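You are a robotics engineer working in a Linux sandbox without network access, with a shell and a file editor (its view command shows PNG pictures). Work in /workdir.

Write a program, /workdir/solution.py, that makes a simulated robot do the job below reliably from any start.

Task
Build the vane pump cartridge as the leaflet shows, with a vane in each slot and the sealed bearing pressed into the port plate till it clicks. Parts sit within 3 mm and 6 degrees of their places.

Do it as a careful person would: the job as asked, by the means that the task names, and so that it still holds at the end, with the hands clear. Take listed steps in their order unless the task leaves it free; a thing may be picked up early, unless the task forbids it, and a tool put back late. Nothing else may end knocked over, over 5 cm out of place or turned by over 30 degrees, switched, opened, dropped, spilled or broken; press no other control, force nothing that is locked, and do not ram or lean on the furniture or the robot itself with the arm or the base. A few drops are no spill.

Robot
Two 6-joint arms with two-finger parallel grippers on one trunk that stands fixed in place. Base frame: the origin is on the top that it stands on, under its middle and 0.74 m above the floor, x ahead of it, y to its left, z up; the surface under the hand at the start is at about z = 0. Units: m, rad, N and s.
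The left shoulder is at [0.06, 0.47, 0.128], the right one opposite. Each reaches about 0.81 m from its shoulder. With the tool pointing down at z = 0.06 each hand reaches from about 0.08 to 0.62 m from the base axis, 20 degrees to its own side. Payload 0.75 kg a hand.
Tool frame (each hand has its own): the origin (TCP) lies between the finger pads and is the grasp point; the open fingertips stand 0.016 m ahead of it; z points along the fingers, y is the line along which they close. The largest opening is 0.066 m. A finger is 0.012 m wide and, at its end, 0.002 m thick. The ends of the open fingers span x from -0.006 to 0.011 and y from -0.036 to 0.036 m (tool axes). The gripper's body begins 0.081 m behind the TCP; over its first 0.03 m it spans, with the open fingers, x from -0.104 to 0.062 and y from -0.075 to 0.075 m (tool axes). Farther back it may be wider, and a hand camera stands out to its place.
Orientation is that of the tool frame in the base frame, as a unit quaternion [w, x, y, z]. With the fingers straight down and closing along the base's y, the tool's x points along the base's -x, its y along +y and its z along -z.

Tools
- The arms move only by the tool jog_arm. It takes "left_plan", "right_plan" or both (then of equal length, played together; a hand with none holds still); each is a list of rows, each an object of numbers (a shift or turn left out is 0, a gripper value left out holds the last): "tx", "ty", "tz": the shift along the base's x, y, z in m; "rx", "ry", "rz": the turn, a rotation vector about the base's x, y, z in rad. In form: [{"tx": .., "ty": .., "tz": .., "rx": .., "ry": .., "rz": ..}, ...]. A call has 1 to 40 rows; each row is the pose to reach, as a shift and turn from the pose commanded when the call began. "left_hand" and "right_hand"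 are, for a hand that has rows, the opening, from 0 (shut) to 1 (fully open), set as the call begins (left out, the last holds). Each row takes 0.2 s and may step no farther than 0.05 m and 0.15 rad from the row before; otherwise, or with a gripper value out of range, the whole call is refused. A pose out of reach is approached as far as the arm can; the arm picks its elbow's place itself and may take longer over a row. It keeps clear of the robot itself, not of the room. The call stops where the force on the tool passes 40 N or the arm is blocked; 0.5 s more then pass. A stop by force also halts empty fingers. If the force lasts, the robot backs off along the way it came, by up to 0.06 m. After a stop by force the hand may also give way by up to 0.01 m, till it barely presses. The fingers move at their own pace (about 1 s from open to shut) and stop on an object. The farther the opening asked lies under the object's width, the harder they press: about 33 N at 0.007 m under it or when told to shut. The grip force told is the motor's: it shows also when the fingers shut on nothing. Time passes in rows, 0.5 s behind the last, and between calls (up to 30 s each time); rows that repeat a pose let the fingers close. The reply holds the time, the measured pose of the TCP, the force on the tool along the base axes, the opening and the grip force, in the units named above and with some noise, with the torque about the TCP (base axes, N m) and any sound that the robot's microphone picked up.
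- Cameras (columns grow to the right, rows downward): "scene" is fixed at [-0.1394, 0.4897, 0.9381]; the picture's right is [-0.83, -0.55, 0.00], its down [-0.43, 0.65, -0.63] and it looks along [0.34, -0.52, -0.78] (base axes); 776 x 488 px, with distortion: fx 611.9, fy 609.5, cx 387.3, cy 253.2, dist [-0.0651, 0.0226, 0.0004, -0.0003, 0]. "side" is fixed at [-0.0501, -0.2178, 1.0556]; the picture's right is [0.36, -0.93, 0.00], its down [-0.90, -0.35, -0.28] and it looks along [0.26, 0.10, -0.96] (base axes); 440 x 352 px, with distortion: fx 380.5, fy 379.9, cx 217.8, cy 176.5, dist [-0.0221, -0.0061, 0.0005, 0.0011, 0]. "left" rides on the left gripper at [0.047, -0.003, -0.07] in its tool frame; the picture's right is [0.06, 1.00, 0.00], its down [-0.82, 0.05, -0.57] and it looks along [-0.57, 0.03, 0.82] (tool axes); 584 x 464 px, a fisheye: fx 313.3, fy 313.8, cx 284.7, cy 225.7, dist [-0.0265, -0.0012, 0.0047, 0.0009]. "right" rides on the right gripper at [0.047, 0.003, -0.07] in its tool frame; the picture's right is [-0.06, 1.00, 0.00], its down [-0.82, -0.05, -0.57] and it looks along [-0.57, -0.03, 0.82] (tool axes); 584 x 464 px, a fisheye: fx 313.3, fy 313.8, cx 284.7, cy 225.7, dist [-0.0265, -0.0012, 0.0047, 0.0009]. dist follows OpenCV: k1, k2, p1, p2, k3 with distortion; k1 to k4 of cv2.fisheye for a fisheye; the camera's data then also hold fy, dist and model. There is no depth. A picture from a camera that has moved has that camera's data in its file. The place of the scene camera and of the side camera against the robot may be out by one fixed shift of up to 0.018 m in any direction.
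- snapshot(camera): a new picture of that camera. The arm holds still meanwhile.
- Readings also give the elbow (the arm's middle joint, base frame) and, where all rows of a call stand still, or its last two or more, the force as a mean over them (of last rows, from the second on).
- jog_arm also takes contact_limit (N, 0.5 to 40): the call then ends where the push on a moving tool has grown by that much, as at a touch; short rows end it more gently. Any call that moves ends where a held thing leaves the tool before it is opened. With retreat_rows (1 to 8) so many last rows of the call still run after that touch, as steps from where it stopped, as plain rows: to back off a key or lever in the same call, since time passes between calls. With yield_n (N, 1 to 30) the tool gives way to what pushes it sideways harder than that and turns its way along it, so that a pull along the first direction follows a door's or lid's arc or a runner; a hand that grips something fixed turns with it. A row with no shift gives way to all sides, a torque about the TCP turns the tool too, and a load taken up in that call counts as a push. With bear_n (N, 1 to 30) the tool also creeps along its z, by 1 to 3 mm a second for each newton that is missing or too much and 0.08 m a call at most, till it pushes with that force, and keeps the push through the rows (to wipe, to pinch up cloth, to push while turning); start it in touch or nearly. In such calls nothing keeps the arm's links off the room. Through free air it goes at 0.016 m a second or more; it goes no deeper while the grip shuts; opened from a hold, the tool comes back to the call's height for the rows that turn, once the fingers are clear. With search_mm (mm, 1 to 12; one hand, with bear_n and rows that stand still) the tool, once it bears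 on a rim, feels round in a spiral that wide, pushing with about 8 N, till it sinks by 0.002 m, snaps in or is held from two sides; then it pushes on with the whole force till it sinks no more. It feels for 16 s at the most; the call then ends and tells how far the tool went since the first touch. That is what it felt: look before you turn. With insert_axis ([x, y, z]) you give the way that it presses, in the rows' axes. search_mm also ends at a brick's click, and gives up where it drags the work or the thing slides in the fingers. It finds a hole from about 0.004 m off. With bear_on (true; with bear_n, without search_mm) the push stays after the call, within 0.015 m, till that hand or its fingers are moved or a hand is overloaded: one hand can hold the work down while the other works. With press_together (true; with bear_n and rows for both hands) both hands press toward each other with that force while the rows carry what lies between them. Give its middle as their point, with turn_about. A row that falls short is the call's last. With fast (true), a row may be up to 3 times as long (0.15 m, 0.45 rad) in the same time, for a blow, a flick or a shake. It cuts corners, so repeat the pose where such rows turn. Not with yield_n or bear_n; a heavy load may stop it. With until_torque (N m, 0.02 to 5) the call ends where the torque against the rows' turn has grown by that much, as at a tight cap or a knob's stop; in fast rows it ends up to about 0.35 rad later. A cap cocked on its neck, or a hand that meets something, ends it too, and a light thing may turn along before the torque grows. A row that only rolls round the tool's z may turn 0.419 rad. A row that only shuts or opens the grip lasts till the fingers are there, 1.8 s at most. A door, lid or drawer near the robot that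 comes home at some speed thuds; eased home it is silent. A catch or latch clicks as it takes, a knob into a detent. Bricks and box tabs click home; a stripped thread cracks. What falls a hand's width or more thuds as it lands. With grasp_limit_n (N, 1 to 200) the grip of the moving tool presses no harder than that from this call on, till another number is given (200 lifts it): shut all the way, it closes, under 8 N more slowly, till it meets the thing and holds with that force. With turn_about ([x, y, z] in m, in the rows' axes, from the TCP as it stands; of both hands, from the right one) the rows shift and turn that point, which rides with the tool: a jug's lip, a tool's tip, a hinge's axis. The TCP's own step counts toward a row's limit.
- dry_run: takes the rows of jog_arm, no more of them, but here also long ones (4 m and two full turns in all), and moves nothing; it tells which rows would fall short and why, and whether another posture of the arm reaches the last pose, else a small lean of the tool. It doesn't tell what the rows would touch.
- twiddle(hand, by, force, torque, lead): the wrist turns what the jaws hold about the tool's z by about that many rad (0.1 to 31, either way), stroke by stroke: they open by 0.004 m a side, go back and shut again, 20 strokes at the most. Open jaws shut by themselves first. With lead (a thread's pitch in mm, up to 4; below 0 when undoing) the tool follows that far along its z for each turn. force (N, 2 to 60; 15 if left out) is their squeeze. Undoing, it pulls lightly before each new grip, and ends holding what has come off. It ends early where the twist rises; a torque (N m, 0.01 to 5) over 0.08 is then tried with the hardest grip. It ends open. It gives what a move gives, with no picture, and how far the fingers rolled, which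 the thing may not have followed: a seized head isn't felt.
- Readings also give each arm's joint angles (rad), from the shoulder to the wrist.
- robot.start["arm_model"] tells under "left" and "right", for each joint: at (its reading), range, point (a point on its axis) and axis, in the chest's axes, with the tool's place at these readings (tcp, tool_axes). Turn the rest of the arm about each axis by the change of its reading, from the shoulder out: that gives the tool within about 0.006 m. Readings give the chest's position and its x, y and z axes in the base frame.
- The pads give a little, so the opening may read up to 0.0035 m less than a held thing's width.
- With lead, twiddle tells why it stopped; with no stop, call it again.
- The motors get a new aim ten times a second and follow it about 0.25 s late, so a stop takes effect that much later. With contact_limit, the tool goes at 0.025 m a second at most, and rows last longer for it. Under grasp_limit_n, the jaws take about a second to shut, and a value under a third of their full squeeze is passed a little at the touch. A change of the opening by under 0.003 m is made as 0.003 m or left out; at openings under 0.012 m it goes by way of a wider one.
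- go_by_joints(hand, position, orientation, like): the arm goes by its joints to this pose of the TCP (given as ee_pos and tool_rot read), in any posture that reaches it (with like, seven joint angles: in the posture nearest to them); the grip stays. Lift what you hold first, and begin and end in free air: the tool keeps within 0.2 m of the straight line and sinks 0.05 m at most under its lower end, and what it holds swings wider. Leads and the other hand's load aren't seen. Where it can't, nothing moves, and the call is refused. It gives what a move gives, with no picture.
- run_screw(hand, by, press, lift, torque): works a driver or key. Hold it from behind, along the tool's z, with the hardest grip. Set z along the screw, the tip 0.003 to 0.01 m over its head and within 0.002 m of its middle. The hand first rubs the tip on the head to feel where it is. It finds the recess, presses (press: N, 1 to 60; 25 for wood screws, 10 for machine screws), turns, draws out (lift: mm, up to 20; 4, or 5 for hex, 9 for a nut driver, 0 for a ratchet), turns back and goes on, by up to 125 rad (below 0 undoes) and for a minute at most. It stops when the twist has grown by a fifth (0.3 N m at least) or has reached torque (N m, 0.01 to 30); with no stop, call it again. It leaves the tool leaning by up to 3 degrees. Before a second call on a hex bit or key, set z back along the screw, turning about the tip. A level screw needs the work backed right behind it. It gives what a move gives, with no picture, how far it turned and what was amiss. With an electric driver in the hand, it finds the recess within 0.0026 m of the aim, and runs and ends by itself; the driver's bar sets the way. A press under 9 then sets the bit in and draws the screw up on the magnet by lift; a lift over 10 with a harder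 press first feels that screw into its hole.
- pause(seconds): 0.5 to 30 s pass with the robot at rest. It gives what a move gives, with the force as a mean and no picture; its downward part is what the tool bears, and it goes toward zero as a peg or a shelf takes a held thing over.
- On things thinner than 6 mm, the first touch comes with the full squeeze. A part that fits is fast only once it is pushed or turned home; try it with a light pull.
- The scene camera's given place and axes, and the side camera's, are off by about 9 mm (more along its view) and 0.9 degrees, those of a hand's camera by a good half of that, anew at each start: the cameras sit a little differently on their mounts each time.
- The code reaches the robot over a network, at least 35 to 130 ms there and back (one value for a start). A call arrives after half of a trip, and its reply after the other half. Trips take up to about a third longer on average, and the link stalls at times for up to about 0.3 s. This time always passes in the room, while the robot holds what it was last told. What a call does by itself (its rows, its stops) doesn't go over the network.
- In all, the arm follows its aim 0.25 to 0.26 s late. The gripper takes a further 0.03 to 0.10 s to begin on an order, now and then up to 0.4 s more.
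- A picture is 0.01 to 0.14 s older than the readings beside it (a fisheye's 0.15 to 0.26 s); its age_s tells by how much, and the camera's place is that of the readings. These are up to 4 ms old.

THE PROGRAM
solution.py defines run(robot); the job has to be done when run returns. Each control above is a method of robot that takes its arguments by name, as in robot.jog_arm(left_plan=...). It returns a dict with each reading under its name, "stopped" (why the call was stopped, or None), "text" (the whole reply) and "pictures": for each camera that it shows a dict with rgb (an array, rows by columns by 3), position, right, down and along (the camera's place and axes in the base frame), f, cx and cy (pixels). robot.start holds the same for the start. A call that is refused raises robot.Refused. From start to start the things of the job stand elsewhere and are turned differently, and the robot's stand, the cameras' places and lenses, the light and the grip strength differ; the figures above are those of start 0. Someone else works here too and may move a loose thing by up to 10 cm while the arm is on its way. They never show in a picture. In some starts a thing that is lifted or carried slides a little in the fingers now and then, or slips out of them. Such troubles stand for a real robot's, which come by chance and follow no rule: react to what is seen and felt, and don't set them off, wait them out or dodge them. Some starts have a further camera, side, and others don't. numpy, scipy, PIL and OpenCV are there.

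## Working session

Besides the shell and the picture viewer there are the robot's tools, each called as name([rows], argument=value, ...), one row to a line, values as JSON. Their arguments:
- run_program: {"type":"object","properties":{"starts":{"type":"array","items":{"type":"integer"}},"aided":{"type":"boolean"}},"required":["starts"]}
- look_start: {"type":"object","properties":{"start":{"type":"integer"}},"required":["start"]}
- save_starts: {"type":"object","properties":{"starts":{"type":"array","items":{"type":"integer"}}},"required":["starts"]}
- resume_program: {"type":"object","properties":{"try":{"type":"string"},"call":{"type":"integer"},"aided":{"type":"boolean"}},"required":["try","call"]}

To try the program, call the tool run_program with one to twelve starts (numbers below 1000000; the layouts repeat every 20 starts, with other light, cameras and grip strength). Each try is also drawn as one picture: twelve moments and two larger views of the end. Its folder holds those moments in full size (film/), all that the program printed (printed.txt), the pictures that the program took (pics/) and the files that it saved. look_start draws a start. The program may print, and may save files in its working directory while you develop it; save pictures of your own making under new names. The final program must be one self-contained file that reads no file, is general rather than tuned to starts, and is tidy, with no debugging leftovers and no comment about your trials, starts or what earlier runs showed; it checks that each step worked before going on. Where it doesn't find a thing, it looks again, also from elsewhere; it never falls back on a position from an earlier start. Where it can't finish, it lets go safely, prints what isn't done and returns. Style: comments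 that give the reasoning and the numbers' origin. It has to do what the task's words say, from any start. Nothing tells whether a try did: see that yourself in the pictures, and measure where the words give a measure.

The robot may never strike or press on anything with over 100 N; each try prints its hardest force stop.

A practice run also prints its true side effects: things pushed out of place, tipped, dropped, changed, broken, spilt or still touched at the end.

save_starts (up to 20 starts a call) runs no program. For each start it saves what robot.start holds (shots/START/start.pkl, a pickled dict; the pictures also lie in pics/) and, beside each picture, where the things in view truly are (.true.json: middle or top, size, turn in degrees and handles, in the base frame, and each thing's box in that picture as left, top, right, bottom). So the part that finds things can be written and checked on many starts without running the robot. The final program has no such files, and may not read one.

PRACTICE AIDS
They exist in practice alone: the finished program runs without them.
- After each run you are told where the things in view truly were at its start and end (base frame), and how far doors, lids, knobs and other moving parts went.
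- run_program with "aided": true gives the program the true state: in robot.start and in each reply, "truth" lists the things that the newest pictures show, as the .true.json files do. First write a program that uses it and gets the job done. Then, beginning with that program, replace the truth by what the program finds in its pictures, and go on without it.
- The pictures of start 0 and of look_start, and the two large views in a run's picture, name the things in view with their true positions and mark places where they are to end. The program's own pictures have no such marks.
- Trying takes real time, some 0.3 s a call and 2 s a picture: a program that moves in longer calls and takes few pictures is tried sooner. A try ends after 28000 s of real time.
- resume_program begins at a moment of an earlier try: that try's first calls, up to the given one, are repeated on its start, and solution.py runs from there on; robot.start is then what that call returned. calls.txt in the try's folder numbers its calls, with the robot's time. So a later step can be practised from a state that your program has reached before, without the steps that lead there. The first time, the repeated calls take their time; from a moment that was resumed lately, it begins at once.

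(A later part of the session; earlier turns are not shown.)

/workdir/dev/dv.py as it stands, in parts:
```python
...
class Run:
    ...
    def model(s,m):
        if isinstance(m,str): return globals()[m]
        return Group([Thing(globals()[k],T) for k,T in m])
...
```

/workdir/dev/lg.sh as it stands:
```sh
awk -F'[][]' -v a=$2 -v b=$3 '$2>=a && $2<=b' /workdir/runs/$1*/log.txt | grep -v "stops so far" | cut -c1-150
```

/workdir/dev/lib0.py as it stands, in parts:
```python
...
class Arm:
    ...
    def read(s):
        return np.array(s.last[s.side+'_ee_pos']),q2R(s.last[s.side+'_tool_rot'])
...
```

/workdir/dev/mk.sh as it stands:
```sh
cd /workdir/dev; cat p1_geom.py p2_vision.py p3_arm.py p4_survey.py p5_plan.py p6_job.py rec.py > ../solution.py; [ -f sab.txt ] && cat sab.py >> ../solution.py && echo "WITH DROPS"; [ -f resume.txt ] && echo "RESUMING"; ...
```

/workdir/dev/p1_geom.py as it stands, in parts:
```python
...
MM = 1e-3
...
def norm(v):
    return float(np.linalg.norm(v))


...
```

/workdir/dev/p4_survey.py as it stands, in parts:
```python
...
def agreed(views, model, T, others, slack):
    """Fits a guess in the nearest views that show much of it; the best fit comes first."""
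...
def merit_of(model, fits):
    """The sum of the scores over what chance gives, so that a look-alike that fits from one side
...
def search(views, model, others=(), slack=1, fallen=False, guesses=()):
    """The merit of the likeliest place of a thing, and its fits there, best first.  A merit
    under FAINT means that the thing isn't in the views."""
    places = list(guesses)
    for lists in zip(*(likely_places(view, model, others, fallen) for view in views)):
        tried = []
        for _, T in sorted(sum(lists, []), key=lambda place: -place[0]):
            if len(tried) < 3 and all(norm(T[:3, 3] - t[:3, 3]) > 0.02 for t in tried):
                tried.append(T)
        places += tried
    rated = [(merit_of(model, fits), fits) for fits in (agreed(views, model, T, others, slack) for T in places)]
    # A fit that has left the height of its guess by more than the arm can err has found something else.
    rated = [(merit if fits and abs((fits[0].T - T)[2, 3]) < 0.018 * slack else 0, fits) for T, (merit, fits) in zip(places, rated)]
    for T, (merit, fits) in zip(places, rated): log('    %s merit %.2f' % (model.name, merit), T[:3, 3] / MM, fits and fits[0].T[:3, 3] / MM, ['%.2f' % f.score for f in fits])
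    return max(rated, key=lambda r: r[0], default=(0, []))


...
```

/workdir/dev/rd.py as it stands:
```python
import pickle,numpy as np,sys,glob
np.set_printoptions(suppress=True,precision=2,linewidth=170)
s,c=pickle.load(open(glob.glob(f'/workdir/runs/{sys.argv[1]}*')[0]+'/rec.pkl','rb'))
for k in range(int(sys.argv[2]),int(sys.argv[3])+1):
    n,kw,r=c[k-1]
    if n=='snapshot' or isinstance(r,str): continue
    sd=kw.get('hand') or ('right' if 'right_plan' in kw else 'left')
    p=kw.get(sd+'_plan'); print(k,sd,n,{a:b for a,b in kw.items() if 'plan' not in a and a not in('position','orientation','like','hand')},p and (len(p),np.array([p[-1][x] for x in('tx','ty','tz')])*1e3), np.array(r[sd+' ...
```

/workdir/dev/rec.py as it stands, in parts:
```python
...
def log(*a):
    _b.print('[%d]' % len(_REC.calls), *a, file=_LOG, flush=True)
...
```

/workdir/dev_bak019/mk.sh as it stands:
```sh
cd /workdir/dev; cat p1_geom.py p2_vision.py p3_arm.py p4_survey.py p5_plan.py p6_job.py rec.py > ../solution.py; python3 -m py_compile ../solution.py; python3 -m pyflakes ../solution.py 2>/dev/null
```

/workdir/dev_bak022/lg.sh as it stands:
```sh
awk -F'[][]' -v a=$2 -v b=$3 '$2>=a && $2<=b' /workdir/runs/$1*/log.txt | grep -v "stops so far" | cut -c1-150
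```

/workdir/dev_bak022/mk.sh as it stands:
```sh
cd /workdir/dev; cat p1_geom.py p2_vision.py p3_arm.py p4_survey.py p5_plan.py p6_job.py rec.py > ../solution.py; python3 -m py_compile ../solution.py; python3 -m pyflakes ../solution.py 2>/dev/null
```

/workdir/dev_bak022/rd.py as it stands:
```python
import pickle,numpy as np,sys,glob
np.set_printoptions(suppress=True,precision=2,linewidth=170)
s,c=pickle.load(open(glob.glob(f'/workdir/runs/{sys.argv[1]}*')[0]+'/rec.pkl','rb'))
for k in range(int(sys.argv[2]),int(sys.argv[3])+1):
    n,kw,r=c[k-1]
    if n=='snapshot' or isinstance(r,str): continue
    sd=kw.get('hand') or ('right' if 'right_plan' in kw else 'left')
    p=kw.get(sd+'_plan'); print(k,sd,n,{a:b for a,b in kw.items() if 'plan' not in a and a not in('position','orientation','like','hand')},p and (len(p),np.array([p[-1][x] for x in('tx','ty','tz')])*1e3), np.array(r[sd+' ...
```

```bash
cd /workdir/dev; grep -E "===|NOTE|sight vane rack|felt|seated False" ../runs/025_start40/log.txt | cut -c1-140 | sed -n 3,75p
```

```text
[104] === direct vane [ 7.   2.4 24. ] right lean -10 cost 1.7 [ 0.24 -0.02]
[108]   sight vane rack 7 score 0.91 n 547 [0.78 2.45 3.63 0.43 0.16 0.16] tilt 0.5
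[110]   sight vane rack 7 score 0.83 n 437 [0.62 0.64 0.52 0.45 0.05 0.07] tilt 0.9
[112]   sight vane rack 7 score 0.74 n 282 [ 0.05  0.08 -0.04 -0.39  0.16 -0.12] tilt 0.6
[117] === DROP vane [ 123.1  -254.89  124.24]
[118] NOTE jog_arm None [('heard', 'thud')]
[120] === SETBACK dropped on purpose
[129] === found vane [12.   2.4 14. ] merit 1.66 [  70.92 -227.31    0.8     0.23    2.33  150.42]
[129] === direct vane [12.   2.4 14. ] right lean 38 cost 6.5 [0.38 0.01]
[148] === direct vane [ 7.   2.4 24. ] left lean -10 cost 2.0 [0.22 0.01]
[176] === direct vane [ 7.   2.4 24. ] right lean -10 cost 1.8 [ 0.25 -0.01]
[180]   sight vane rack 6 score 0.92 n 486 [-2.55 -0.66 -0.73 -0.1  -0.11  0.04] tilt 0.5
[182]   sight vane rack 6 score 0.81 n 459 [ 0.83  0.18  0.73  0.26 -0.1  -0.06] tilt 0.7
[184]   sight vane rack 6 score 0.77 n 308 [ 0.17  0.1  -0.23 -0.43  0.09  0.05] tilt 0.3
[189] === DROP vane [ 139.71 -232.01   77.31]
[192] === SETBACK dropped on purpose
[201] === found vane [12.   7.   4.8] merit 1.50 [ 141.14 -249.24   13.98   -0.22    0.19   60.9 ]
[201] === relay vane [12.   7.   4.8] right lean 10 cost 18.7 [ 0.38 -0.04]
[225] === direct vane [12.   7.   4.8] left lean 38 cost 7.9 [0.26 0.14]
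[249] === direct vane [ 7.   2.4 24. ] left lean -10 cost 1.7 [0.24 0.02]
[276] === direct vane [ 7.   2.4 24. ] right lean -15 cost 1.8 [ 0.22 -0.01]
[280]   sight vane rack 5 score 0.92 n 436 [-2.02 -0.51 -0.52  0.   -0.07 -0.22] tilt 0.3
[282]   sight vane rack 5 score 0.85 n 424 [ 0.74  0.58  0.34  0.16 -0.05  0.22] tilt 0.4
[284]   sight vane rack 5 score 0.82 n 294 [-0.23 -0.71 -0.07 -1.61 -0.03  0.1 ] tilt 1.2
[289] === DROP vane [ 159.76 -190.08  124.86]
[290] NOTE jog_arm None [('heard', 'thud')]
[292] === SETBACK dropped on purpose
[301] === found vane [ 7.   2.4 24. ] merit 1.70 [ 170.69 -180.33    7.18   -0.47    0.06  154.28]
[301] === direct vane [ 7.   2.4 24. ] right lean -30 cost 3.4 [ 0.24 -0.02]
[304]   sight vane rack 4 score 0.92 n 378 [-2.34  1.99 -0.3   1.36  0.   -0.47] tilt 0.2
[306]   sight vane rack 4 score 0.83 n 347 [ 0.74  0.22  0.31  0.05 -0.04  0.14] tilt 0.2
[308]   sight vane rack 4 score 0.76 n 260 [ 0.19  0.02 -0.22 -0.32 -0.05 -0.02] tilt 0.1
[334] === direct vane [ 7.   2.4 24. ] right lean -5 cost 3.3 [0.25 0.01]
[338]   sight vane rack 3 score 0.88 n 318 [-2.17 -2.1   0.29  0.41  0.14 -0.11] tilt 0.3
[340]   sight vane rack 3 score 0.85 n 257 [ 0.85 -0.13 -0.27 -0.16 -0.42  0.33] tilt 0.3
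[342]   sight vane rack 3 score 0.77 n 184 [ 0.38 -0.27 -0.25 -1.26 -0.39  0.11] tilt 1.3
[363] === direct vane [ 7.   2.4 24. ] right lean -30 cost 10.1 [ 0.25 -0.01]
[390] === direct vane [ 7.   2.4 24. ] right lean -15 cost 5.0 [ 0.22 -0.01]
[394]   sight vane rack 2 score 0.19 n 282 [-3.42 -2.09  0.5   1.45  0.7   3.35] tilt 0.3
[394] === SETBACK the vane rack is not where it was
[402] === found vane rack [99.7 19.9 12. ] merit 1.48 [ 163.78 -198.77    4.18    3.47    2.59   70.89]
[402] === direct vane [ 7.   2.4 24. ] right lean -15 cost 5.0 [ 0.22 -0.01]
[405]   sight vane rack 2 score 0.84 n 295 [ 0.27 -1.84 -1.25  0.23 -0.55 -0.05] tilt 0.6
[407]   sight vane rack 2 score 0.74 n 288 [-0.23  0.36 -0.09  0.03  0.12  0.14] tilt 0.5
[409]   sight vane rack 2 score 0.64 n 206 [0.32 0.45 0.29 1.4  0.08 0.03] tilt 1.7
[411]   sight vane rack 2 score 0.68 n 221 [-0.82 -0.35  0.18 -0.76 -0.18 -0.15] tilt 1.0
[413] === SETBACK the fingers have missed the vane
[421] === found vane [12.   7.   4.8] merit 1.50 [ 147.13 -212.84   14.19   -0.25    0.67   39.  ]
[421] === relay vane [12.   7.   4.8] right lean -20 cost 19.4 [ 0.38 -0.04]
[443] === direct vane [12.   7.   4.8] left lean 38 cost 7.9 [0.24 0.14]
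[465] === direct vane [ 7.   2.4 24. ] left lean -10 cost 2.2 [ 0.22 -0.01]
[487] NOTE jog_arm stopped in row 2 (left hand): it sank and bears again, or is held from two sides; the commanded pose is now the measured 
[488]  felt [-0.26  1.01 11.25  1.14 -0.18  0.39]
[494] === direct port plate [41.98 42.   19.  ] right lean 0 cost 0.0 [0.24 0.  ]
[530] === direct bearing [13.95 14.   10.  ] right lean 0 cost 2.0 [ 0.24 -0.  ]
[578] NOTE jog_arm None [('heard', 'snap')]
```

```bash
cd /workdir/dev; sh lg.sh 025_start40 342 367 | grep -v "merit\|sink"; python3 rd.py 025_start40 343 348; python3 see.py 025_start40 342,346,394,411 1 0 2
```

```text
[342]   sight vane rack 3 score 0.77 n 184 [ 0.38 -0.27 -0.25 -1.26 -0.39  0.11] tilt 1.3
[342]  pick off [ 0.79 -0.49  0.94  0.26  0.06 -0.09]
[343]  closed 3.8 33.1 [2.0, 5.8, 5.7]
[345]  lifted 3.8 [0.5, 0.0, -5.5]
[346]   held vane score 0.99 n 28 [ 0.14  0.24  0.04 -0.14 -0.12  0.39] w 3.8 y -0.3
[349]   held vane score 0.94 n 27 [ 0.14 -0.08  0.27 -0.47  0.11  0.06] w 3.8 y -0.5
[349]   sight fixture 6 score 0.69 n 633 [ 1.    0.96 -0.83 -0.14 -0.61 -0.02] tilt 0.4
[349]   rotor ['0.70', '0.71', '0.71'] n 173 [-0.45 -0.05  0.02  0.42  0.44 -0.02]
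[350]   land 0 [-0.05 -0.03  0.38]
[351]   sight fixture 6 score 0.63 n 468 [-0.2   0.03  0.55 -0.06  0.08 -0.04] tilt 0.5
[351]   rotor ['0.57', '0.40', '0.37'] n 99 [-0.17 -0.21  0.07  0.03 -0.09 -0.2 ]
[351]  seat off [-0.26  0.11 -0.23  0.21 -0.11  0.12]
[352]   land 1 [-0.51  0.06  0.36]
[353]   sight fixture 6 score 0.61 n 419 [-0.19  0.04  0.29 -0.07  0.01 -0.23] tilt 0.6
[353]   rotor ['0.52', '0.37', '0.44'] n 77 [-0.17 -0.06 -0.03  0.04 -0.04 -0.94]
[353]  seat off [-0.73  0.94  0.09  0.12  0.03  1.46]
[354]   land 2 [0.46 0.38 0.11]
[355]   sight fixture 6 score 0.63 n 427 [ 0.05  0.01 -0.21 -0.07  0.17  0.12] tilt 0.7
[355]   rotor ['0.51', '0.42', '0.50'] n 77 [ 0.02 -0.07  0.03 -0.03 -0.17 -0.67]
[355]  seat off [ 0.79  0.2   0.29 -0.06 -0.05  0.6 ]
[357]  at [ 0.93  0.88 13.5  -0.05 -0.05  0.82]
[358]  tuck r 22.8 -> [-2.23 -0.56  0.14  0.3  -0.2  -0.56]
[363]   sight fixture 6 score 0.77 n 693 [-0.97 -0.87  0.35 -0.15  0.24  0.42] tilt 0.9
[363]   rotor ['0.74', '0.72', '0.73'] n 180 [ 0.8   0.2  -0.05  0.03 -0.26  0.46]
[363]    slot 18 brassy 0.00
[363]    faces [0.08 0.07 0.04 0.05 0.02 0.03 0.01 0.01 0.1 ]
[363]  seated True [0. 0. 0. 0. 0. 0.]
[363]   costs 10.069979229966314 10.535839911557517
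[363] === direct vane [ 7.   2.4 24. ] right lean -30 cost 10.1 [ 0.25 -0.01]
[367]   sight vane 1 score 0.99 n 50 [ 2.26 -0.37  0.18 -0.47  0.08  2.42] tilt 0.5
343 right jog_arm {'right_hand': 0.0} (7, array([0., 0., 0.])) [ 200.9 -127.7   37.2] [2.0, 5.8, 5.7] 0.0038 [ 69.22  13.18   0.   111.33  -3.61  56.61 104.23]
344 right jog_arm {} (6, array([ 1.04,  5.25, 35.13])) [ 201.1 -128.    62.1] [-0.5, -0.9, -6.0] 0.0038 [ 69.22  10.72   0.   109.33  -3.38  61.2  104.  ]
345 right jog_arm {} (6, array([-1.66,  0.27, 30.53])) [ 200.  -127.3   91.6] [0.5, 0.0, -5.5] 0.0038 [ 69.22   8.19   0.   106.52  -2.81  66.53 103.31]
347 right jog_arm {} (39, array([37.85, 89.64, 59.87])) [234.3 -35.1 156.5] [-6.7, -10.2, -3.7] 0.0038 [ 65.32  21.2    0.    74.72   6.7   82.51 -67.9 ]
348 right jog_arm {} (19, array([11.69, 40.23, -1.77])) [252.2   5.4 154.9] [-7.0, -16.4, -5.9] 0.0038 [  66.01   36.79    0.     49.11    5.21   97.98 -142.73]
```

View /tmp/a.png

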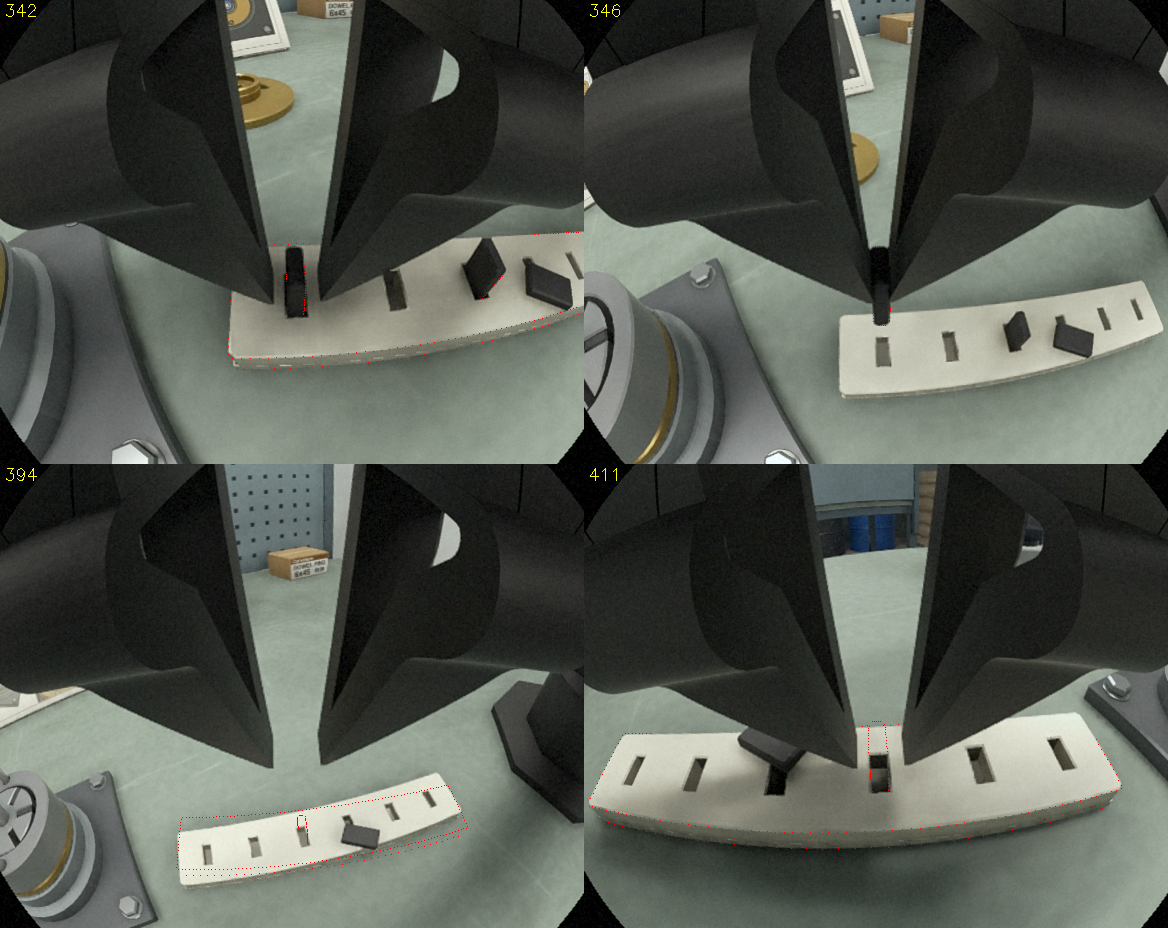

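```bash
cd /workdir/dev; cat > ed.py <<'E'
def sub(f,*pairs):
    s=open('/workdir/dev/'+f).read()
    for a,b in pairs:
        assert s.count(a)==1,(f,a,s.count(a))
        s=s.replace(a,b)
    open('/workdir/dev/'+f,'w').write(s)
E
python3 - <<'E'
from ed import sub
sub('p4_survey.py',
("""    rated = [(merit_of(model, fits), fits) for fits in (agreed(views, model, T, others, slack) for T in places)]
    # A fit that has left the height of its guess by more than the arm can err has found something else.
    rated = [(merit if fits and abs((fits[0].T - T)[2, 3]) < 0.018 * slack else 0, fits) for T, (merit, fits) in zip(places, rated)]
    for T, (merit, fits) in zip(places, rated): log('    %s merit %.2f' % (model.name, merit), T[:3, 3] / MM, fits and fits[0].T[:3, 3] / MM, ['%.2f' % f.score for f in fits])
    return max(rated, key=lambda r: r[0], default=(0, []))
""","""    best = (0, [])
    for T in places:
        fits = agreed(views, model, T, others, slack)
        log('    %s merit %.2f' % (model.name, merit_of(model, fits)), T[:3, 3] / MM, fits and fits[0].T[:3, 3] / MM, ['%.2f' % f.score for f in fits])
        # A fit has found something else if it has left the height of its guess by more than the
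        # arm can err, or has come to lie on a like thing that is known.
        if fits and abs((fits[0].T - T)[2, 3]) < 0.018 * slack and all(
                norm((fits[0].T - known)[:2, 3]) > 0.009 for other, known in others if other.name == model.name):
            best = max(best, (merit_of(model, fits), fits), key=lambda rated: rated[0])
    return best
"""))
E
echo "dict(p={'cam ring':0.6,'rotor':0.6,'port plate':0.7,'bearing':0.8}, most=4, seed=2, rows=(8,40))" > sab.txt; sh mk.sh
```

```text
WITH DROPS
```

run_program(starts=[44,46,47,49,50,51], aided=true)

```text
start 44: the program ran to its end; ended at 772 s after 210 calls; force stops 0; side effects: vc rotor on the floor; picture: runs/026_start44/film.png
truly, at the start (base frame, m): cam ring middle [0.4, 0.196, 0.012], turned -69.0 degrees; slotted rotor middle [0.176, 0.246, 0.036], turned 110.0 degrees; carbon vane middle [0.297, -0.124, 0.016], turned -12.0 degrees; carbon vane middle [0.29, -0.155, 0.016], turned -12.0 degrees; carbon vane middle [0.283, -0.187, 0.016], turned -12.0 degrees; carbon vane middle [0.276, -0.218, 0.016], turned -12.0 degrees; carbon vane middle [0.27, -0.249, 0.016], turned -12.0 degrees; carbon vane middle [0.263, -0.281, 0.016], turned -12.0 degrees; port plate middle [0.396, -0.104, 0.01], turned 53.0 degrees; sealed bearing middle [0.398, 0.054, 0.005], turned 66.0 degrees; vane rack middle [0.28, -0.202, 0.006], turned -102.0 degrees; leaflet middle [0.589, -0.055, 0.133], turned -89.0 degrees; rotor block middle [0.32, 0.335, 0.008], turned -90.0 degrees
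truly, at the end (base frame, m): cam ring middle [0.285, 0.05, 0.058], turned 90.0 degrees; slotted rotor middle [2.39, 2.018, -0.713], turned 79.0 degrees; carbon vane middle [0.297, -0.124, 0.016], turned -12.0 degrees; carbon vane middle [0.29, -0.155, 0.016], turned -12.0 degrees; carbon vane middle [0.283, -0.187, 0.016], turned -12.0 degrees; carbon vane middle [0.276, -0.218, 0.016], turned -12.0 degrees; carbon vane middle [0.27, -0.249, 0.016], turned -12.0 degrees; carbon vane middle [0.263, -0.281, 0.016], turned -12.0 degrees; port plate middle [0.396, -0.104, 0.01], turned 53.0 degrees; sealed bearing middle [0.398, 0.054, 0.005], turned 66.0 degrees; rotor block middle [0.32, 0.335, 0.008], turned -90.0 degrees; vane rack middle [0.28, -0.202, 0.006], turned -102.0 degrees
Setback: dropped on purpose
Setback: dropped on purpose
Not done, as the rotor is nowhere to be seen.  Not fitted: {'rotor': 1, 'vane': 6, 'port plate': 1, 'bearing': 1}.  The bearing is not pressed home.

start 46: the program ran to its end; ended at 1135 s after 509 calls; force stops 0; side effects: none; picture: runs/026_start46/film.png
truly, at the start (base frame, m): cam ring middle [0.158, 0.119, 0.012], turned -27.0 degrees; slotted rotor middle [0.397, 0.204, 0.036], turned 27.0 degrees; carbon vane middle [0.167, -0.051, 0.016], turned -13.0 degrees; carbon vane middle [0.16, -0.082, 0.016], turned -13.0 degrees; carbon vane middle [0.153, -0.113, 0.016], turned -13.0 degrees; carbon vane middle [0.145, -0.144, 0.016], turned -13.0 degrees; carbon vane middle [0.138, -0.176, 0.016], turned -13.0 degrees; carbon vane middle [0.13, -0.207, 0.016], turned -13.0 degrees; port plate middle [0.376, -0.136, 0.01], turned -17.0 degrees; sealed bearing middle [0.416, 0.06, 0.005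], turned -137.0 degrees; vane rack middle [0.149, -0.129, 0.006], turned -103.0 degrees; leaflet middle [0.605, 0.182, 0.133], turned -75.0 degrees; rotor block middle [0.32, 0.335, 0.008], turned -90.0 degrees
truly, at the end (base frame, m): cam ring middle [0.285, 0.05, 0.058], turned 90.0 degrees; slotted rotor middle [0.285, 0.05, 0.068], turned 150.0 degrees; carbon vane middle [0.268, 0.06, 0.058], turned -30.0 degrees; port plate middle [0.285, 0.05, 0.08], turned -90.0 degrees; sealed bearing middle [0.285, 0.05, 0.09], turned -155.0 degrees; rotor block middle [0.32, 0.335, 0.008], turned -90.0 degrees
Setback: dropped on purpose
Setback: the rotor is not where it was
Setback: dropped on purpose
Setback: stopped in row 4 (right hand): the held thing left the tool; the commanded pose is now the measured one
Setback: stopped in row 6 (left hand): the held thing left the tool; the commanded pose is now the measured one
Done: all parts are seen in their seats, and the bearing has clicked home.

start 47: the program ran to its end; ended at 1045 s after 460 calls; force stops 0; side effects: none; picture: runs/026_start47/film.png
truly, at the start (base frame, m): cam ring middle [0.19, 0.19, 0.012], turned 144.0 degrees; slotted rotor middle [0.444, 0.127, 0.036], turned 44.0 degrees; carbon vane middle [0.151, -0.04, 0.016], turned -22.0 degrees; carbon vane middle [0.139, -0.07, 0.016], turned -22.0 degrees; carbon vane middle [0.127, -0.1, 0.016], turned -22.0 degrees; carbon vane middle [0.115, -0.129, 0.016], turned -22.0 degrees; carbon vane middle [0.103, -0.159, 0.016], turned -22.0 degrees; carbon vane middle [0.091, -0.189, 0.016], turned -22.0 degrees; port plate middle [0.418, -0.086, 0.01], turned -44.0 degrees; sealed bearing middle [0.529, -0.16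, 0.005], turned -42.0 degrees; leaflet middle [0.61, 0.117, 0.133], turned -90.0 degrees; rotor block middle [0.32, 0.335, 0.008], turned -90.0 degrees; vane rack middle [0.121, -0.115, 0.006], turned -112.0 degrees
truly, at the end (base frame, m): cam ring middle [0.285, 0.05, 0.058], turned -90.0 degrees; slotted rotor middle [0.285, 0.05, 0.068], turned -150.0 degrees; carbon vane middle [0.268, 0.06, 0.058], turned -29.0 degrees; port plate middle [0.285, 0.05, 0.08], turned 89.0 degrees; sealed bearing middle [0.285, 0.05, 0.09], turned -24.0 degrees; rotor block middle [0.32, 0.335, 0.008], turned -90.0 degrees
Setback: dropped on purpose
Setback: dropped on purpose
Setback: dropped on purpose
Done: all parts are seen in their seats, and the bearing has clicked home.

start 49: the program ran to its end; ended at 1287 s after 546 calls; force stops 0; side effects: none; picture: runs/026_start49/film.png
truly, at the start (base frame, m): cam ring middle [0.438, 0.168, 0.012], turned -129.0 degrees; slotted rotor middle [0.427, 0.381, 0.036], turned -8.0 degrees; carbon vane middle [0.28, 0.007, 0.016], turned -13.0 degrees; carbon vane middle [0.273, -0.024, 0.016], turned -13.0 degrees; carbon vane middle [0.265, -0.055, 0.016], turned -13.0 degrees; carbon vane middle [0.258, -0.087, 0.016], turned -13.0 degrees; carbon vane middle [0.251, -0.118, 0.016], turned -13.0 degrees; carbon vane middle [0.243, -0.149, 0.016], turned -13.0 degrees; port plate middle [0.425, -0.172, 0.01], turned 7.0 degrees; sealed bearing middle [0.408, 0.027, 0.005], turned -112.0 degrees; vane rack middle [0.262, -0.071, 0.006], turned -103.0 degrees; leaflet middle [0.671, 0.196, 0.133], turned -86.0 degrees; rotor block middle [0.32, 0.435, 0.008], turned -90.0 degrees
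truly, at the end (base frame, m): cam ring middle [0.285, 0.15, 0.058], turned 90.0 degrees; slotted rotor middle [0.285, 0.15, 0.068], turned -150.0 degrees; port plate middle [0.285, 0.15, 0.08], turned -90.0 degrees; sealed bearing middle [0.285, 0.15, 0.09], turned 86.0 degrees; rotor block middle [0.32, 0.435, 0.008], turned -90.0 degrees
Setback: dropped on purpose
Setback: dropped on purpose
Setback: stopped in row 5 (right hand): the held thing left the tool; the commanded pose is now the measured one
Setback: dropped on purpose
Setback: stopped in row 5 (left hand): the held thing left the tool; the commanded pose is now the measured one
Setback: dropped on purpose
Done: all parts are seen in their seats, and the bearing has clicked home.

start 50: the program ran to its end; ended at 948 s after 425 calls; force stops 0; side effects: none; picture: runs/026_start50/film.png
truly, at the start (base frame, m): cam ring middle [0.388, 0.205, 0.012], turned 62.0 degrees; slotted rotor middle [0.157, 0.076, 0.036], turned -25.0 degrees; carbon vane middle [0.236, -0.087, 0.016], turned -11.0 degrees; carbon vane middle [0.231, -0.118, 0.016], turned -11.0 degrees; carbon vane middle [0.225, -0.149, 0.016], turned -11.0 degrees; carbon vane middle [0.219, -0.181, 0.016], turned -11.0 degrees; carbon vane middle [0.213, -0.212, 0.016], turned -11.0 degrees; carbon vane middle [0.207, -0.244, 0.016], turned -11.0 degrees; port plate middle [0.107, -0.105, 0.01], turned -131.0 degrees; sealed bearing middle [0.274, -0.357, 0.005], turned 76.0 degrees; vane rack middle [0.222, -0.165, 0.006], turned -101.0 degrees; rotor block middle [0.32, 0.335, 0.008], turned -90.0 degrees; leaflet middle [0.649, -0.042, 0.133], turned -85.0 degrees
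truly, at the end (base frame, m): cam ring middle [0.285, 0.05, 0.058], turned 90.0 degrees; slotted rotor middle [0.285, 0.05, 0.068], turned 149.0 degrees; port plate middle [0.285, 0.05, 0.08], turned 90.0 degrees; sealed bearing middle [0.285, 0.05, 0.09], turned -101.0 degrees; rotor block middle [0.32, 0.335, 0.008], turned -90.0 degrees; vane rack middle [0.219, -0.169, 0.006], turned -101.0 degrees
Setback: the port plate is not where it was
Done: all parts are seen in their seats, and the bearing has clicked home.

start 51: the program ran to its end; ended at 863 s after 380 calls; force stops 0; side effects: none; picture: runs/026_start51/film.png
truly, at the start (base frame, m): cam ring middle [0.383, 0.094, 0.012], turned 26.0 degrees; slotted rotor middle [0.375, -0.072, 0.036], turned -102.0 degrees; carbon vane middle [0.175, -0.094, 0.016], turned 25.0 degrees; carbon vane middle [0.189, -0.123, 0.016], turned 25.0 degrees; carbon vane middle [0.202, -0.152, 0.016], turned 25.0 degrees; carbon vane middle [0.216, -0.181, 0.016], turned 25.0 degrees; carbon vane middle [0.229, -0.211, 0.016], turned 25.0 degrees; carbon vane middle [0.242, -0.24, 0.016], turned 25.0 degrees; port plate middle [0.056, -0.132, 0.01], turned -171.0 degrees; sealed bearing middle [0.313, -0.234, 0.005], turned 68.0 degrees; rotor block middle [0.32, 0.235, 0.008], turned -90.0 degrees; vane rack middle [0.209, -0.167, 0.006], turned -65.0 degrees; vane sets carton middle [0.73, 0.46, 0.025], turned -94.0 degrees; dowel pins carton middle [0.73, -0.57, 0.025], turned -85.0 degrees
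truly, at the end (base frame, m): cam ring middle [0.285, -0.05, 0.058], turned 90.0 degrees; slotted rotor middle [0.285, -0.05, 0.068], turned -89.0 degrees; carbon vane middle [0.302, -0.04, 0.058], turned -149.0 degrees; carbon vane middle [0.284, -0.03, 0.058], turned -89.0 degrees; carbon vane middle [0.268, -0.041, 0.058], turned 151.0 degrees; port plate middle [0.285, -0.05, 0.08], turned -90.0 degrees; sealed bearing middle [0.285, -0.05, 0.09], turned 65.0 degrees; rotor block middle [0.32, 0.235, 0.008], turned -90.0 degrees; vane rack middle [0.208, -0.169, 0.006], turned -65.0 degrees
Setback: the rotor is not where it was
Done: all parts are seen in their seats, and the bearing has clicked home.
```

```bash
cd /workdir/dev; for s in 44 46 47 49 50 51; do echo "## $s"; grep -E "===|NOTE|felt|seated False|wide" ../runs/026_start$s/log.txt | grep -v "direct vane\|relay vane\|'heard'\|on purpose" | cut -c1-135; done
```

```text
## 44
[43] === direct cam ring [41.98 42.   24.  ] left lean 0 cost 0.4 [0.28 0.05]
[57] === DROP cam ring [392.17 193.59 120.79]
[69] === found cam ring [41.98 42.   24.  ] merit 1.64 [348.06 227.05  -2.24  -0.89   0.76  47.92]
[69] === direct cam ring [41.98 42.   24.  ] left lean 0 cost 0.4 [0.28 0.05]
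[97] === direct rotor [26.8  26.98 38.  ] left lean 0 cost 0.0 [0.28 0.05]
[112] === DROP rotor [232.25 143.48 124.02]
## 46
[43] === direct cam ring [41.98 42.   24.  ] left lean 0 cost 0.3 [0.28 0.05]
[55] === DROP cam ring [254.43 124.75 120.58]
[74] === found cam ring [41.98 42.   24.  ] merit 2.09 [221.57 283.7   -2.97  -0.29   0.03   9.29]
[74] === direct cam ring [41.98 42.   24.  ] left lean 0 cost 0.4 [0.28 0.05]
[102] === direct rotor [26.8  26.98 38.  ] left lean 0 cost 0.0 [0.28 0.05]
[107] === SETBACK the rotor is not where it was
[122] === found rotor [26.8  26.98 38.  ] merit 1.01 [435.54 140.86  -1.01 -27.61  29.81 142.93]
[122] === direct rotor [26.8  26.98 38.  ] left lean 10 cost 0.4 [0.28 0.05]
[342] === direct port plate [41.98 42.   19.  ] right lean 20 cost 2.0 [0.28 0.05]
[356] === DROP port plate [ 370.4  -130.25  121.31]
[375] === found port plate [41.98 42.   19.  ] merit 1.49 [ 370.24 -129.85    0.22   -0.15   -1.     80.31]
[375] === direct port plate [41.98 42.   19.  ] right lean 20 cost 2.1 [0.28 0.05]
[387] NOTE jog_arm stopped in row 4 (right hand): the held thing left the tool; the commanded pose is now the measured one [('stopped i
[388] === SETBACK stopped in row 4 (right hand): the held thing left the tool; the commanded pose is now the measured one
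[404] === found port plate [41.98 42.   19.  ] merit 1.52 [ 370.88 -128.44   -0.01   -0.44   -0.76   80.79]
[404] === direct port plate [41.98 42.   19.  ] right lean 20 cost 2.1 [0.28 0.05]
[436] === direct bearing [13.95 14.   10.  ] left lean 0 cost 2.0 [0.28 0.05]
[451] NOTE jog_arm stopped in row 6 (left hand): the held thing left the tool; the commanded pose is now the measured one [('stopped in
[452] === SETBACK stopped in row 6 (left hand): the held thing left the tool; the commanded pose is now the measured one
[453] === DROP bearing [410.79  61.73  68.07]
[466] === found bearing [13.95 14.   10.  ] merit 1.65 [385.74  45.49  -3.25   1.48   0.65  -0.01]
[466] === direct bearing [13.95 14.   10.  ] left lean -20 cost 2.9 [0.28 0.05]
## 47
[43] === direct cam ring [41.98 42.   24.  ] left lean 0 cost 0.4 [0.29 0.05]
[55] === DROP cam ring [194.26 197.63 122.13]
[67] === found cam ring [41.98 42.   24.  ] merit 1.70 [197.63 195.1   -1.89  -1.08   0.42  48.56]
[67] === direct cam ring [41.98 42.   24.  ] left lean 0 cost 0.4 [0.29 0.05]
[107] === direct rotor [26.8  26.98 38.  ] left lean 0 cost 0.0 [0.29 0.05]
[252] NOTE jog_arm stopped in row 2 (left hand): it sank and bears again, or is held from two sides; the commanded pose is now the meas
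[253]  felt [-0.48  0.42 12.34  1.21  2.88 -0.39]
[312] NOTE jog_arm stopped in row 2 (left hand): it sank and bears again, or is held from two sides; the commanded pose is now the meas
[313]  felt [-1.59 -1.34 10.8  -1.8   1.12  0.26]
[319] === direct port plate [41.98 42.   19.  ] right lean 20 cost 2.1 [0.29 0.05]
[336] === DROP port plate [396.46 -73.04 121.83]
[355] === found port plate [41.98 42.   19.  ] merit 1.00 [400.8  -67.15  -0.48  -0.1   -0.69 105.18]
[355] === direct port plate [41.98 42.   19.  ] right lean 20 cost 2.1 [0.29 0.05]
[390] === direct bearing [13.95 14.   10.  ] right lean 20 cost 2.9 [0.29 0.05]
[403] === DROP bearing [ 516.34 -141.09  127.23]
[415] === found bearing [13.95 14.   10.  ] merit 1.59 [542.62 -99.88  -2.51  -0.06  -0.04   0.  ]
[415] === direct bearing [13.95 14.   10.  ] right lean 30 cost 5.5 [0.29 0.05]
## 49
[57] === found rotor [26.8  26.98 38.  ] merit 1.30 [430.95 378.74  -1.13   1.05  -0.28 112.01]
[57] === direct cam ring [41.98 42.   24.  ] left lean 0 cost 0.3 [0.29 0.15]
[69] === DROP cam ring [403.87 182.56 119.36]
[81] === found cam ring [41.98 42.   24.  ] merit 1.17 [428.12 183.4   -0.96   0.08   0.44  85.47]
[81] === direct cam ring [41.98 42.   24.  ] left lean 0 cost 0.4 [0.29 0.15]
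[115] === direct rotor [26.8  26.98 38.  ] left lean 0 cost 0.0 [0.29 0.15]
[133] === DROP rotor [294.03 151.45  84.07]
[141]  seated False [0. 0. 0. 0. 0. 0.]
[148] === found rotor [26.8  26.98 38.  ] merit 1.11 [ 307.31  155.91   54.11   55.33    8.08 -145.9 ]
[148] === direct rotor [26.8  26.98 38.  ] left lean 0 cost 0.0 [0.29 0.15]
[160]   wide 0.56 0.56
[343] === relay port plate [41.98 42.   19.  ] right lean 0 cost 2.2 [0.16 0.  ]
[355] NOTE jog_arm stopped in row 5 (right hand): the held thing left the tool; the commanded pose is now the measured one [('stopped i
[356] === SETBACK stopped in row 5 (right hand): the held thing left the tool; the commanded pose is now the measured one
[365] === found port plate [41.98 42.   19.  ] merit 1.33 [ 428.52 -174.67   -1.2     0.54   -0.66   95.89]
[365] === relay port plate [41.98 42.   19.  ] right lean 0 cost 2.2 [0.16 0.  ]
[377] === DROP port plate [ 358.72 -119.28  132.78]
[396] === found port plate [41.98 42.   19.  ] merit 0.91 [ 359.57 -121.57   -1.35    0.08   -0.73  120.73]
[396] === direct port plate [41.98 42.   19.  ] left lean 30 cost 3.2 [0.29 0.15]
[409] NOTE jog_arm stopped in row 5 (left hand): the held thing left the tool; the commanded pose is now the measured one [('stopped in
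[410] === SETBACK stopped in row 5 (left hand): the held thing left the tool; the commanded pose is now the measured one
[427] === found port plate [41.98 42.   19.  ] merit 0.88 [ 356.53 -118.2    -1.28    0.23   -0.91  120.93]
[427] === direct port plate [41.98 42.   19.  ] left lean 30 cost 3.3 [0.29 0.15]
[463] NOTE jog_arm stopped in row 2 (left hand): it sank and bears again, or is held from two sides; the commanded pose is now the meas
[464]  felt [-0.26  1.98  2.93 -0.73 -0.51  0.6 ]
[469] === direct bearing [13.95 14.   10.  ] left lean -10 cost 2.3 [0.29 0.15]
[483] === DROP bearing [290.19 149.2  141.85]
[491]  seated False [0. 0. 1. 0. 0. 0.]
[505] === found bearing [13.95 14.   10.  ] merit 1.09 [287.62 151.11  92.7   -1.46   0.54  -0.  ]
[505] === direct bearing [13.95 14.   10.  ] left lean 0 cost 2.9 [0.29 0.15]
[516]   wide 0.44 0.78
[525] NOTE jog_arm None [('the left tool went since the first touch', [-0.0011, 0.0001, -0.002])]
[526]  felt [-0.38 -1.48  7.82 -0.07 -1.45  1.48]
## 50
[43] === direct cam ring [41.98 42.   24.  ] left lean 0 cost 0.3 [0.28 0.05]
[75] === direct rotor [26.8  26.98 38.  ] left lean 0 cost 0.0 [0.28 0.05]
[327] === direct port plate [41.98 42.   19.  ] left lean -10 cost 2.0 [0.28 0.05]
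[332] === SETBACK the port plate is not where it was
[348] === found port plate [41.98 42.   19.  ] merit 1.64 [ 123.61 -172.39   -0.59    3.65    0.19  141.06]
[348] === direct port plate [41.98 42.   19.  ] right lean 20 cost 1.9 [0.28 0.05]
[378] === direct bearing [13.95 14.   10.  ] right lean 20 cost 2.9 [0.28 0.05]
## 51
[43] === direct cam ring [41.98 42.   24.  ] left lean 10 cost 1.2 [ 0.28 -0.05]
[72] NOTE jog_arm stopped in row 2 (left hand): it sank and bears again, or is held from two sides; the commanded pose is now the measu
[73]  felt [-1.12 -0.55 11.29 -0.85 -1.81  0.25]
[74] NOTE jog_arm stopped in row 2 (left hand): it sank and bears again, or is held from two sides; the commanded pose is now the measu
[75]  felt [-1.03 -0.59  1.9  -0.16 -1.46  0.32]
[80] === direct rotor [26.8  26.98 38.  ] right lean 0 cost 0.0 [ 0.29 -0.05]
[87] === SETBACK the rotor is not where it was
[102] === found rotor [26.8  26.98 38.  ] merit 1.45 [ 435.38 -120.83   -1.83   -0.25    0.07   17.47]
[102] === direct rotor [26.8  26.98 38.  ] right lean 0 cost 0.0 [ 0.29 -0.05]
[304] === direct port plate [41.98 42.   19.  ] right lean 0 cost 0.0 [ 0.28 -0.06]
[332] === direct bearing [13.95 14.   10.  ] right lean 0 cost 2.0 [ 0.28 -0.05]
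```

```bash
cd /workdir/dev; sh lg.sh 026_start46 383 388 | grep -v NOTE; python3 rd.py 026_start46 384 390; sh lg.sh 026_start46 446 452 | grep -v NOTE;  python3 rd.py 026_start46 447 453; sh lg.sh 026_start49 351 356 | grep -v NOTE; python3 rd.py 026_start49 352 357; sh lg.sh 026_start49 405 410 | grep -v NOTE; python3 rd.py 026_start49 406 411
```

```text
[383]  closed 35.49999999999999 33.1 [-1.8, -2.5, 4.2]
[385]  lifted 35.49999999999999 [3.4, 2.6, -8.9]
[386]   held port plate score 0.76 n 203 [-0.    0.04 -0.23 -0.09  0.12  0.65] w 35.5 y 0.1
[388] === SETBACK stopped in row 4 (right hand): the held thing left the tool; the commanded pose is now the measured one
384 right jog_arm {} (6, array([ 3.52,  3.17, 38.91])) [ 378.4 -132.5   37.7] [3.3, 1.7, -9.6] 0.0355 [44.58 41.2   0.   66.12  4.93 91.91 22.69]
385 right jog_arm {} (6, array([-0.4 , -0.31, 31.18])) [ 379.3 -130.9   68.5] [3.4, 2.6, -8.9] 0.0355 [44.58 39.82  0.   62.51  4.93 96.78 23.32]
387 right jog_arm {} (21, array([-156.62,  137.82,   73.79])) [ 377.7 -129.9  141.4] [-2.9, -2.3, -1.1] 0.0 [ 44.58  37.3    0.    52.83   5.67 108.58  25.5 ]
388 right go_by_joints {} None [ 377.6 -130.   137.3] [1.2, 0.8, 3.2] 0.0 [ 44.58  37.82   0.    52.89   5.67 108.58  25.5 ]
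389 right jog_arm {} (2, array([ 0.42,  2.36, 23.14])) [ 378.8 -128.7  149.3] [-3.4, -4.1, -4.3] 0.0 [ 44.69  37.88   0.    50.42   5.79 110.59  25.73]
390 right jog_arm {'right_hand': 0.7575757575757576} (6, array([0., 0., 0.])) [ 379.1 -128.2  149.8] [7.2, 6.0, -0.4] 0.0496 [ 44.69  37.88   0.    50.31   5.79 110.42  26.01]
[446]   sight bearing 1 score 0.82 n 164 [-0.22  0.07  0.09  0.12  0.32 -0.  ] tilt 0.2
[446]  pick off [-0.84 -0.72  2.25  0.04 -0.12 -0.14]
[447]   land 3 [ 0.71 -1.01  0.3 ]
[448]   sight bearing 1 score 0.76 n 164 [ 0.15  0.21  0.13 -0.09 -0.04 -0.  ] tilt 0.1
[448]  pick off [ 1.38 -0.32 -0.17 -0.1   0.09 -0.16]
[449]  closed 26.599999999999998 32.7 [-1.1, 2.5, 4.8]
[452] === SETBACK stopped in row 6 (left hand): the held thing left the tool; the commanded pose is now the measured one
447 left jog_arm {} (19, array([-0.05, -0.49,  0.78])) [413.3  58.9  21.2] [1.5, -1.6, 4.1] 0.044 [ 48.59  43.09   0.    63.49   1.89  71.68 169.03]
449 left jog_arm {'left_hand': 0.0} (7, array([0., 0., 0.])) [413.1  59.2  19.7] [-1.1, 2.5, 4.8] 0.0266 [ 48.59  43.32   0.    63.49   2.01  71.68 169.03]
450 left jog_arm {} (6, array([ 2.78, -3.32, 42.37])) [412.8  60.6  41.6] [-0.4, 0.3, -5.4] 0.0266 [ 48.59  41.83   0.    61.88   1.72  75.01 169.21]
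451 left jog_arm {} (6, array([-1.45,  0.27, 30.42])) [412.6  58.2  73.4] [5.1, -5.6, 1.0] 0.0 [ 48.7   39.88   0.    59.02   1.89  78.79 169.21]
452 left go_by_joints {} None [412.1  59.1  68.2] [0.9, -1.9, 4.1] 0.0 [ 48.7   40.51   0.    59.08   1.89  78.79 169.21]
453 left jog_arm {} (5, array([ 0.85, -4.32, 39.71])) [412.3  58.9  86.7] [0.3, 0.0, -5.6] 0.0 [ 48.7   39.88   0.    56.5    1.89  82.23 169.32]
[351]   land 1 [0.68 1.11 0.07]
[352]   sight port plate 1 score 0.71 n 254 [-0.01 -0.02 -0.1   0.12  0.06 -0.66] tilt 0.5
[352]  pick off [-1.03 -0.75 -0.17  0.01 -0.1  -0.58]
[353]  closed 35.6 29.1 [2.5, 0.4, 4.8]
[356] === SETBACK stopped in row 5 (right hand): the held thing left the tool; the commanded pose is now the measured one
353 right jog_arm {'right_hand': 0.0} (7, array([0., 0., 0.])) [ 424.6 -171.6   25.4] [2.5, 0.4, 4.8] 0.0356 [ 38.39  30.71   0.    85.09   2.29  65.32 -58.39]
354 right jog_arm {} (6, array([ 3.66,  3.  , 38.98])) [ 421.9 -173.8   42.4] [2.0, 0.3, -10.3] 0.0356 [ 38.39  29.28   0.    84.     2.18  68.59 -58.1 ]
355 right jog_arm {} (6, array([-1.28, -0.01, 30.89])) [ 423.4 -170.9   78.1] [3.1, 2.8, 1.1] 0.0 [ 38.39  26.53   0.    81.31   2.52  72.83 -58.1 ]
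356 right go_by_joints {} None [ 422.1 -171.7   74.3] [0.2, 0.7, 3.2] 0.0 [ 38.39  26.87   0.    81.48   2.52  72.89 -58.1 ]
357 right jog_arm {} (15, array([ 0.15,  3.49, 76.04])) [ 421.6 -171.6  133.1] [2.2, 1.3, -3.6] 0.0 [ 38.51  24.01   0.    74.6    2.52  82.63 -57.82]
[405]   land 2 [-0.02 -0.05 -0.22]
[406]   sight port plate 1 score 0.72 n 236 [0.17 0.02 0.05 0.1  0.06 0.12] tilt 0.4
[406]  pick off [-0.24  0.09  0.18 -0.2   0.19  0.19]
[407]  closed 35.9 28.5 [-4.4, 7.3, 3.3]
[410] === SETBACK stopped in row 5 (left hand): the held thing left the tool; the commanded pose is now the measured one
407 left jog_arm {'left_hand': 0.0} (7, array([0., 0., 0.])) [ 354.5 -109.8   18.5] [-4.4, 7.3, 3.3] 0.0359 [ 61.48  50.19   0.    55.12   7.11  47.33 160.21]
408 left jog_arm {} (6, array([ 3.2 , -3.29, 47.87])) [ 353.8 -107.4   27.8] [1.1, -1.6, -10.2] 0.0359 [ 61.48  50.19   0.    52.72   6.19  51.4  161.53]
409 left jog_arm {} (6, array([-1.01,  2.65, 31.01])) [ 354.5 -107.2   71.2] [-4.4, 7.4, -1.2] 0.0 [ 61.6   46.53   0.    51.8    5.62  54.09 161.93]
410 left go_by_joints {} None [ 353.8 -105.7   63.4] [-0.3, 0.8, 4.5] 0.0 [ 61.6   47.22   0.    51.91   5.62  54.38 161.93]
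411 left jog_arm {} (15, array([ 0.07, -1.47, 82.56])) [ 355.  -106.1  123.7] [-2.0, 3.9, -6.6] 0.0 [ 61.6   46.18   0.    42.     4.41  65.21 163.99]
```

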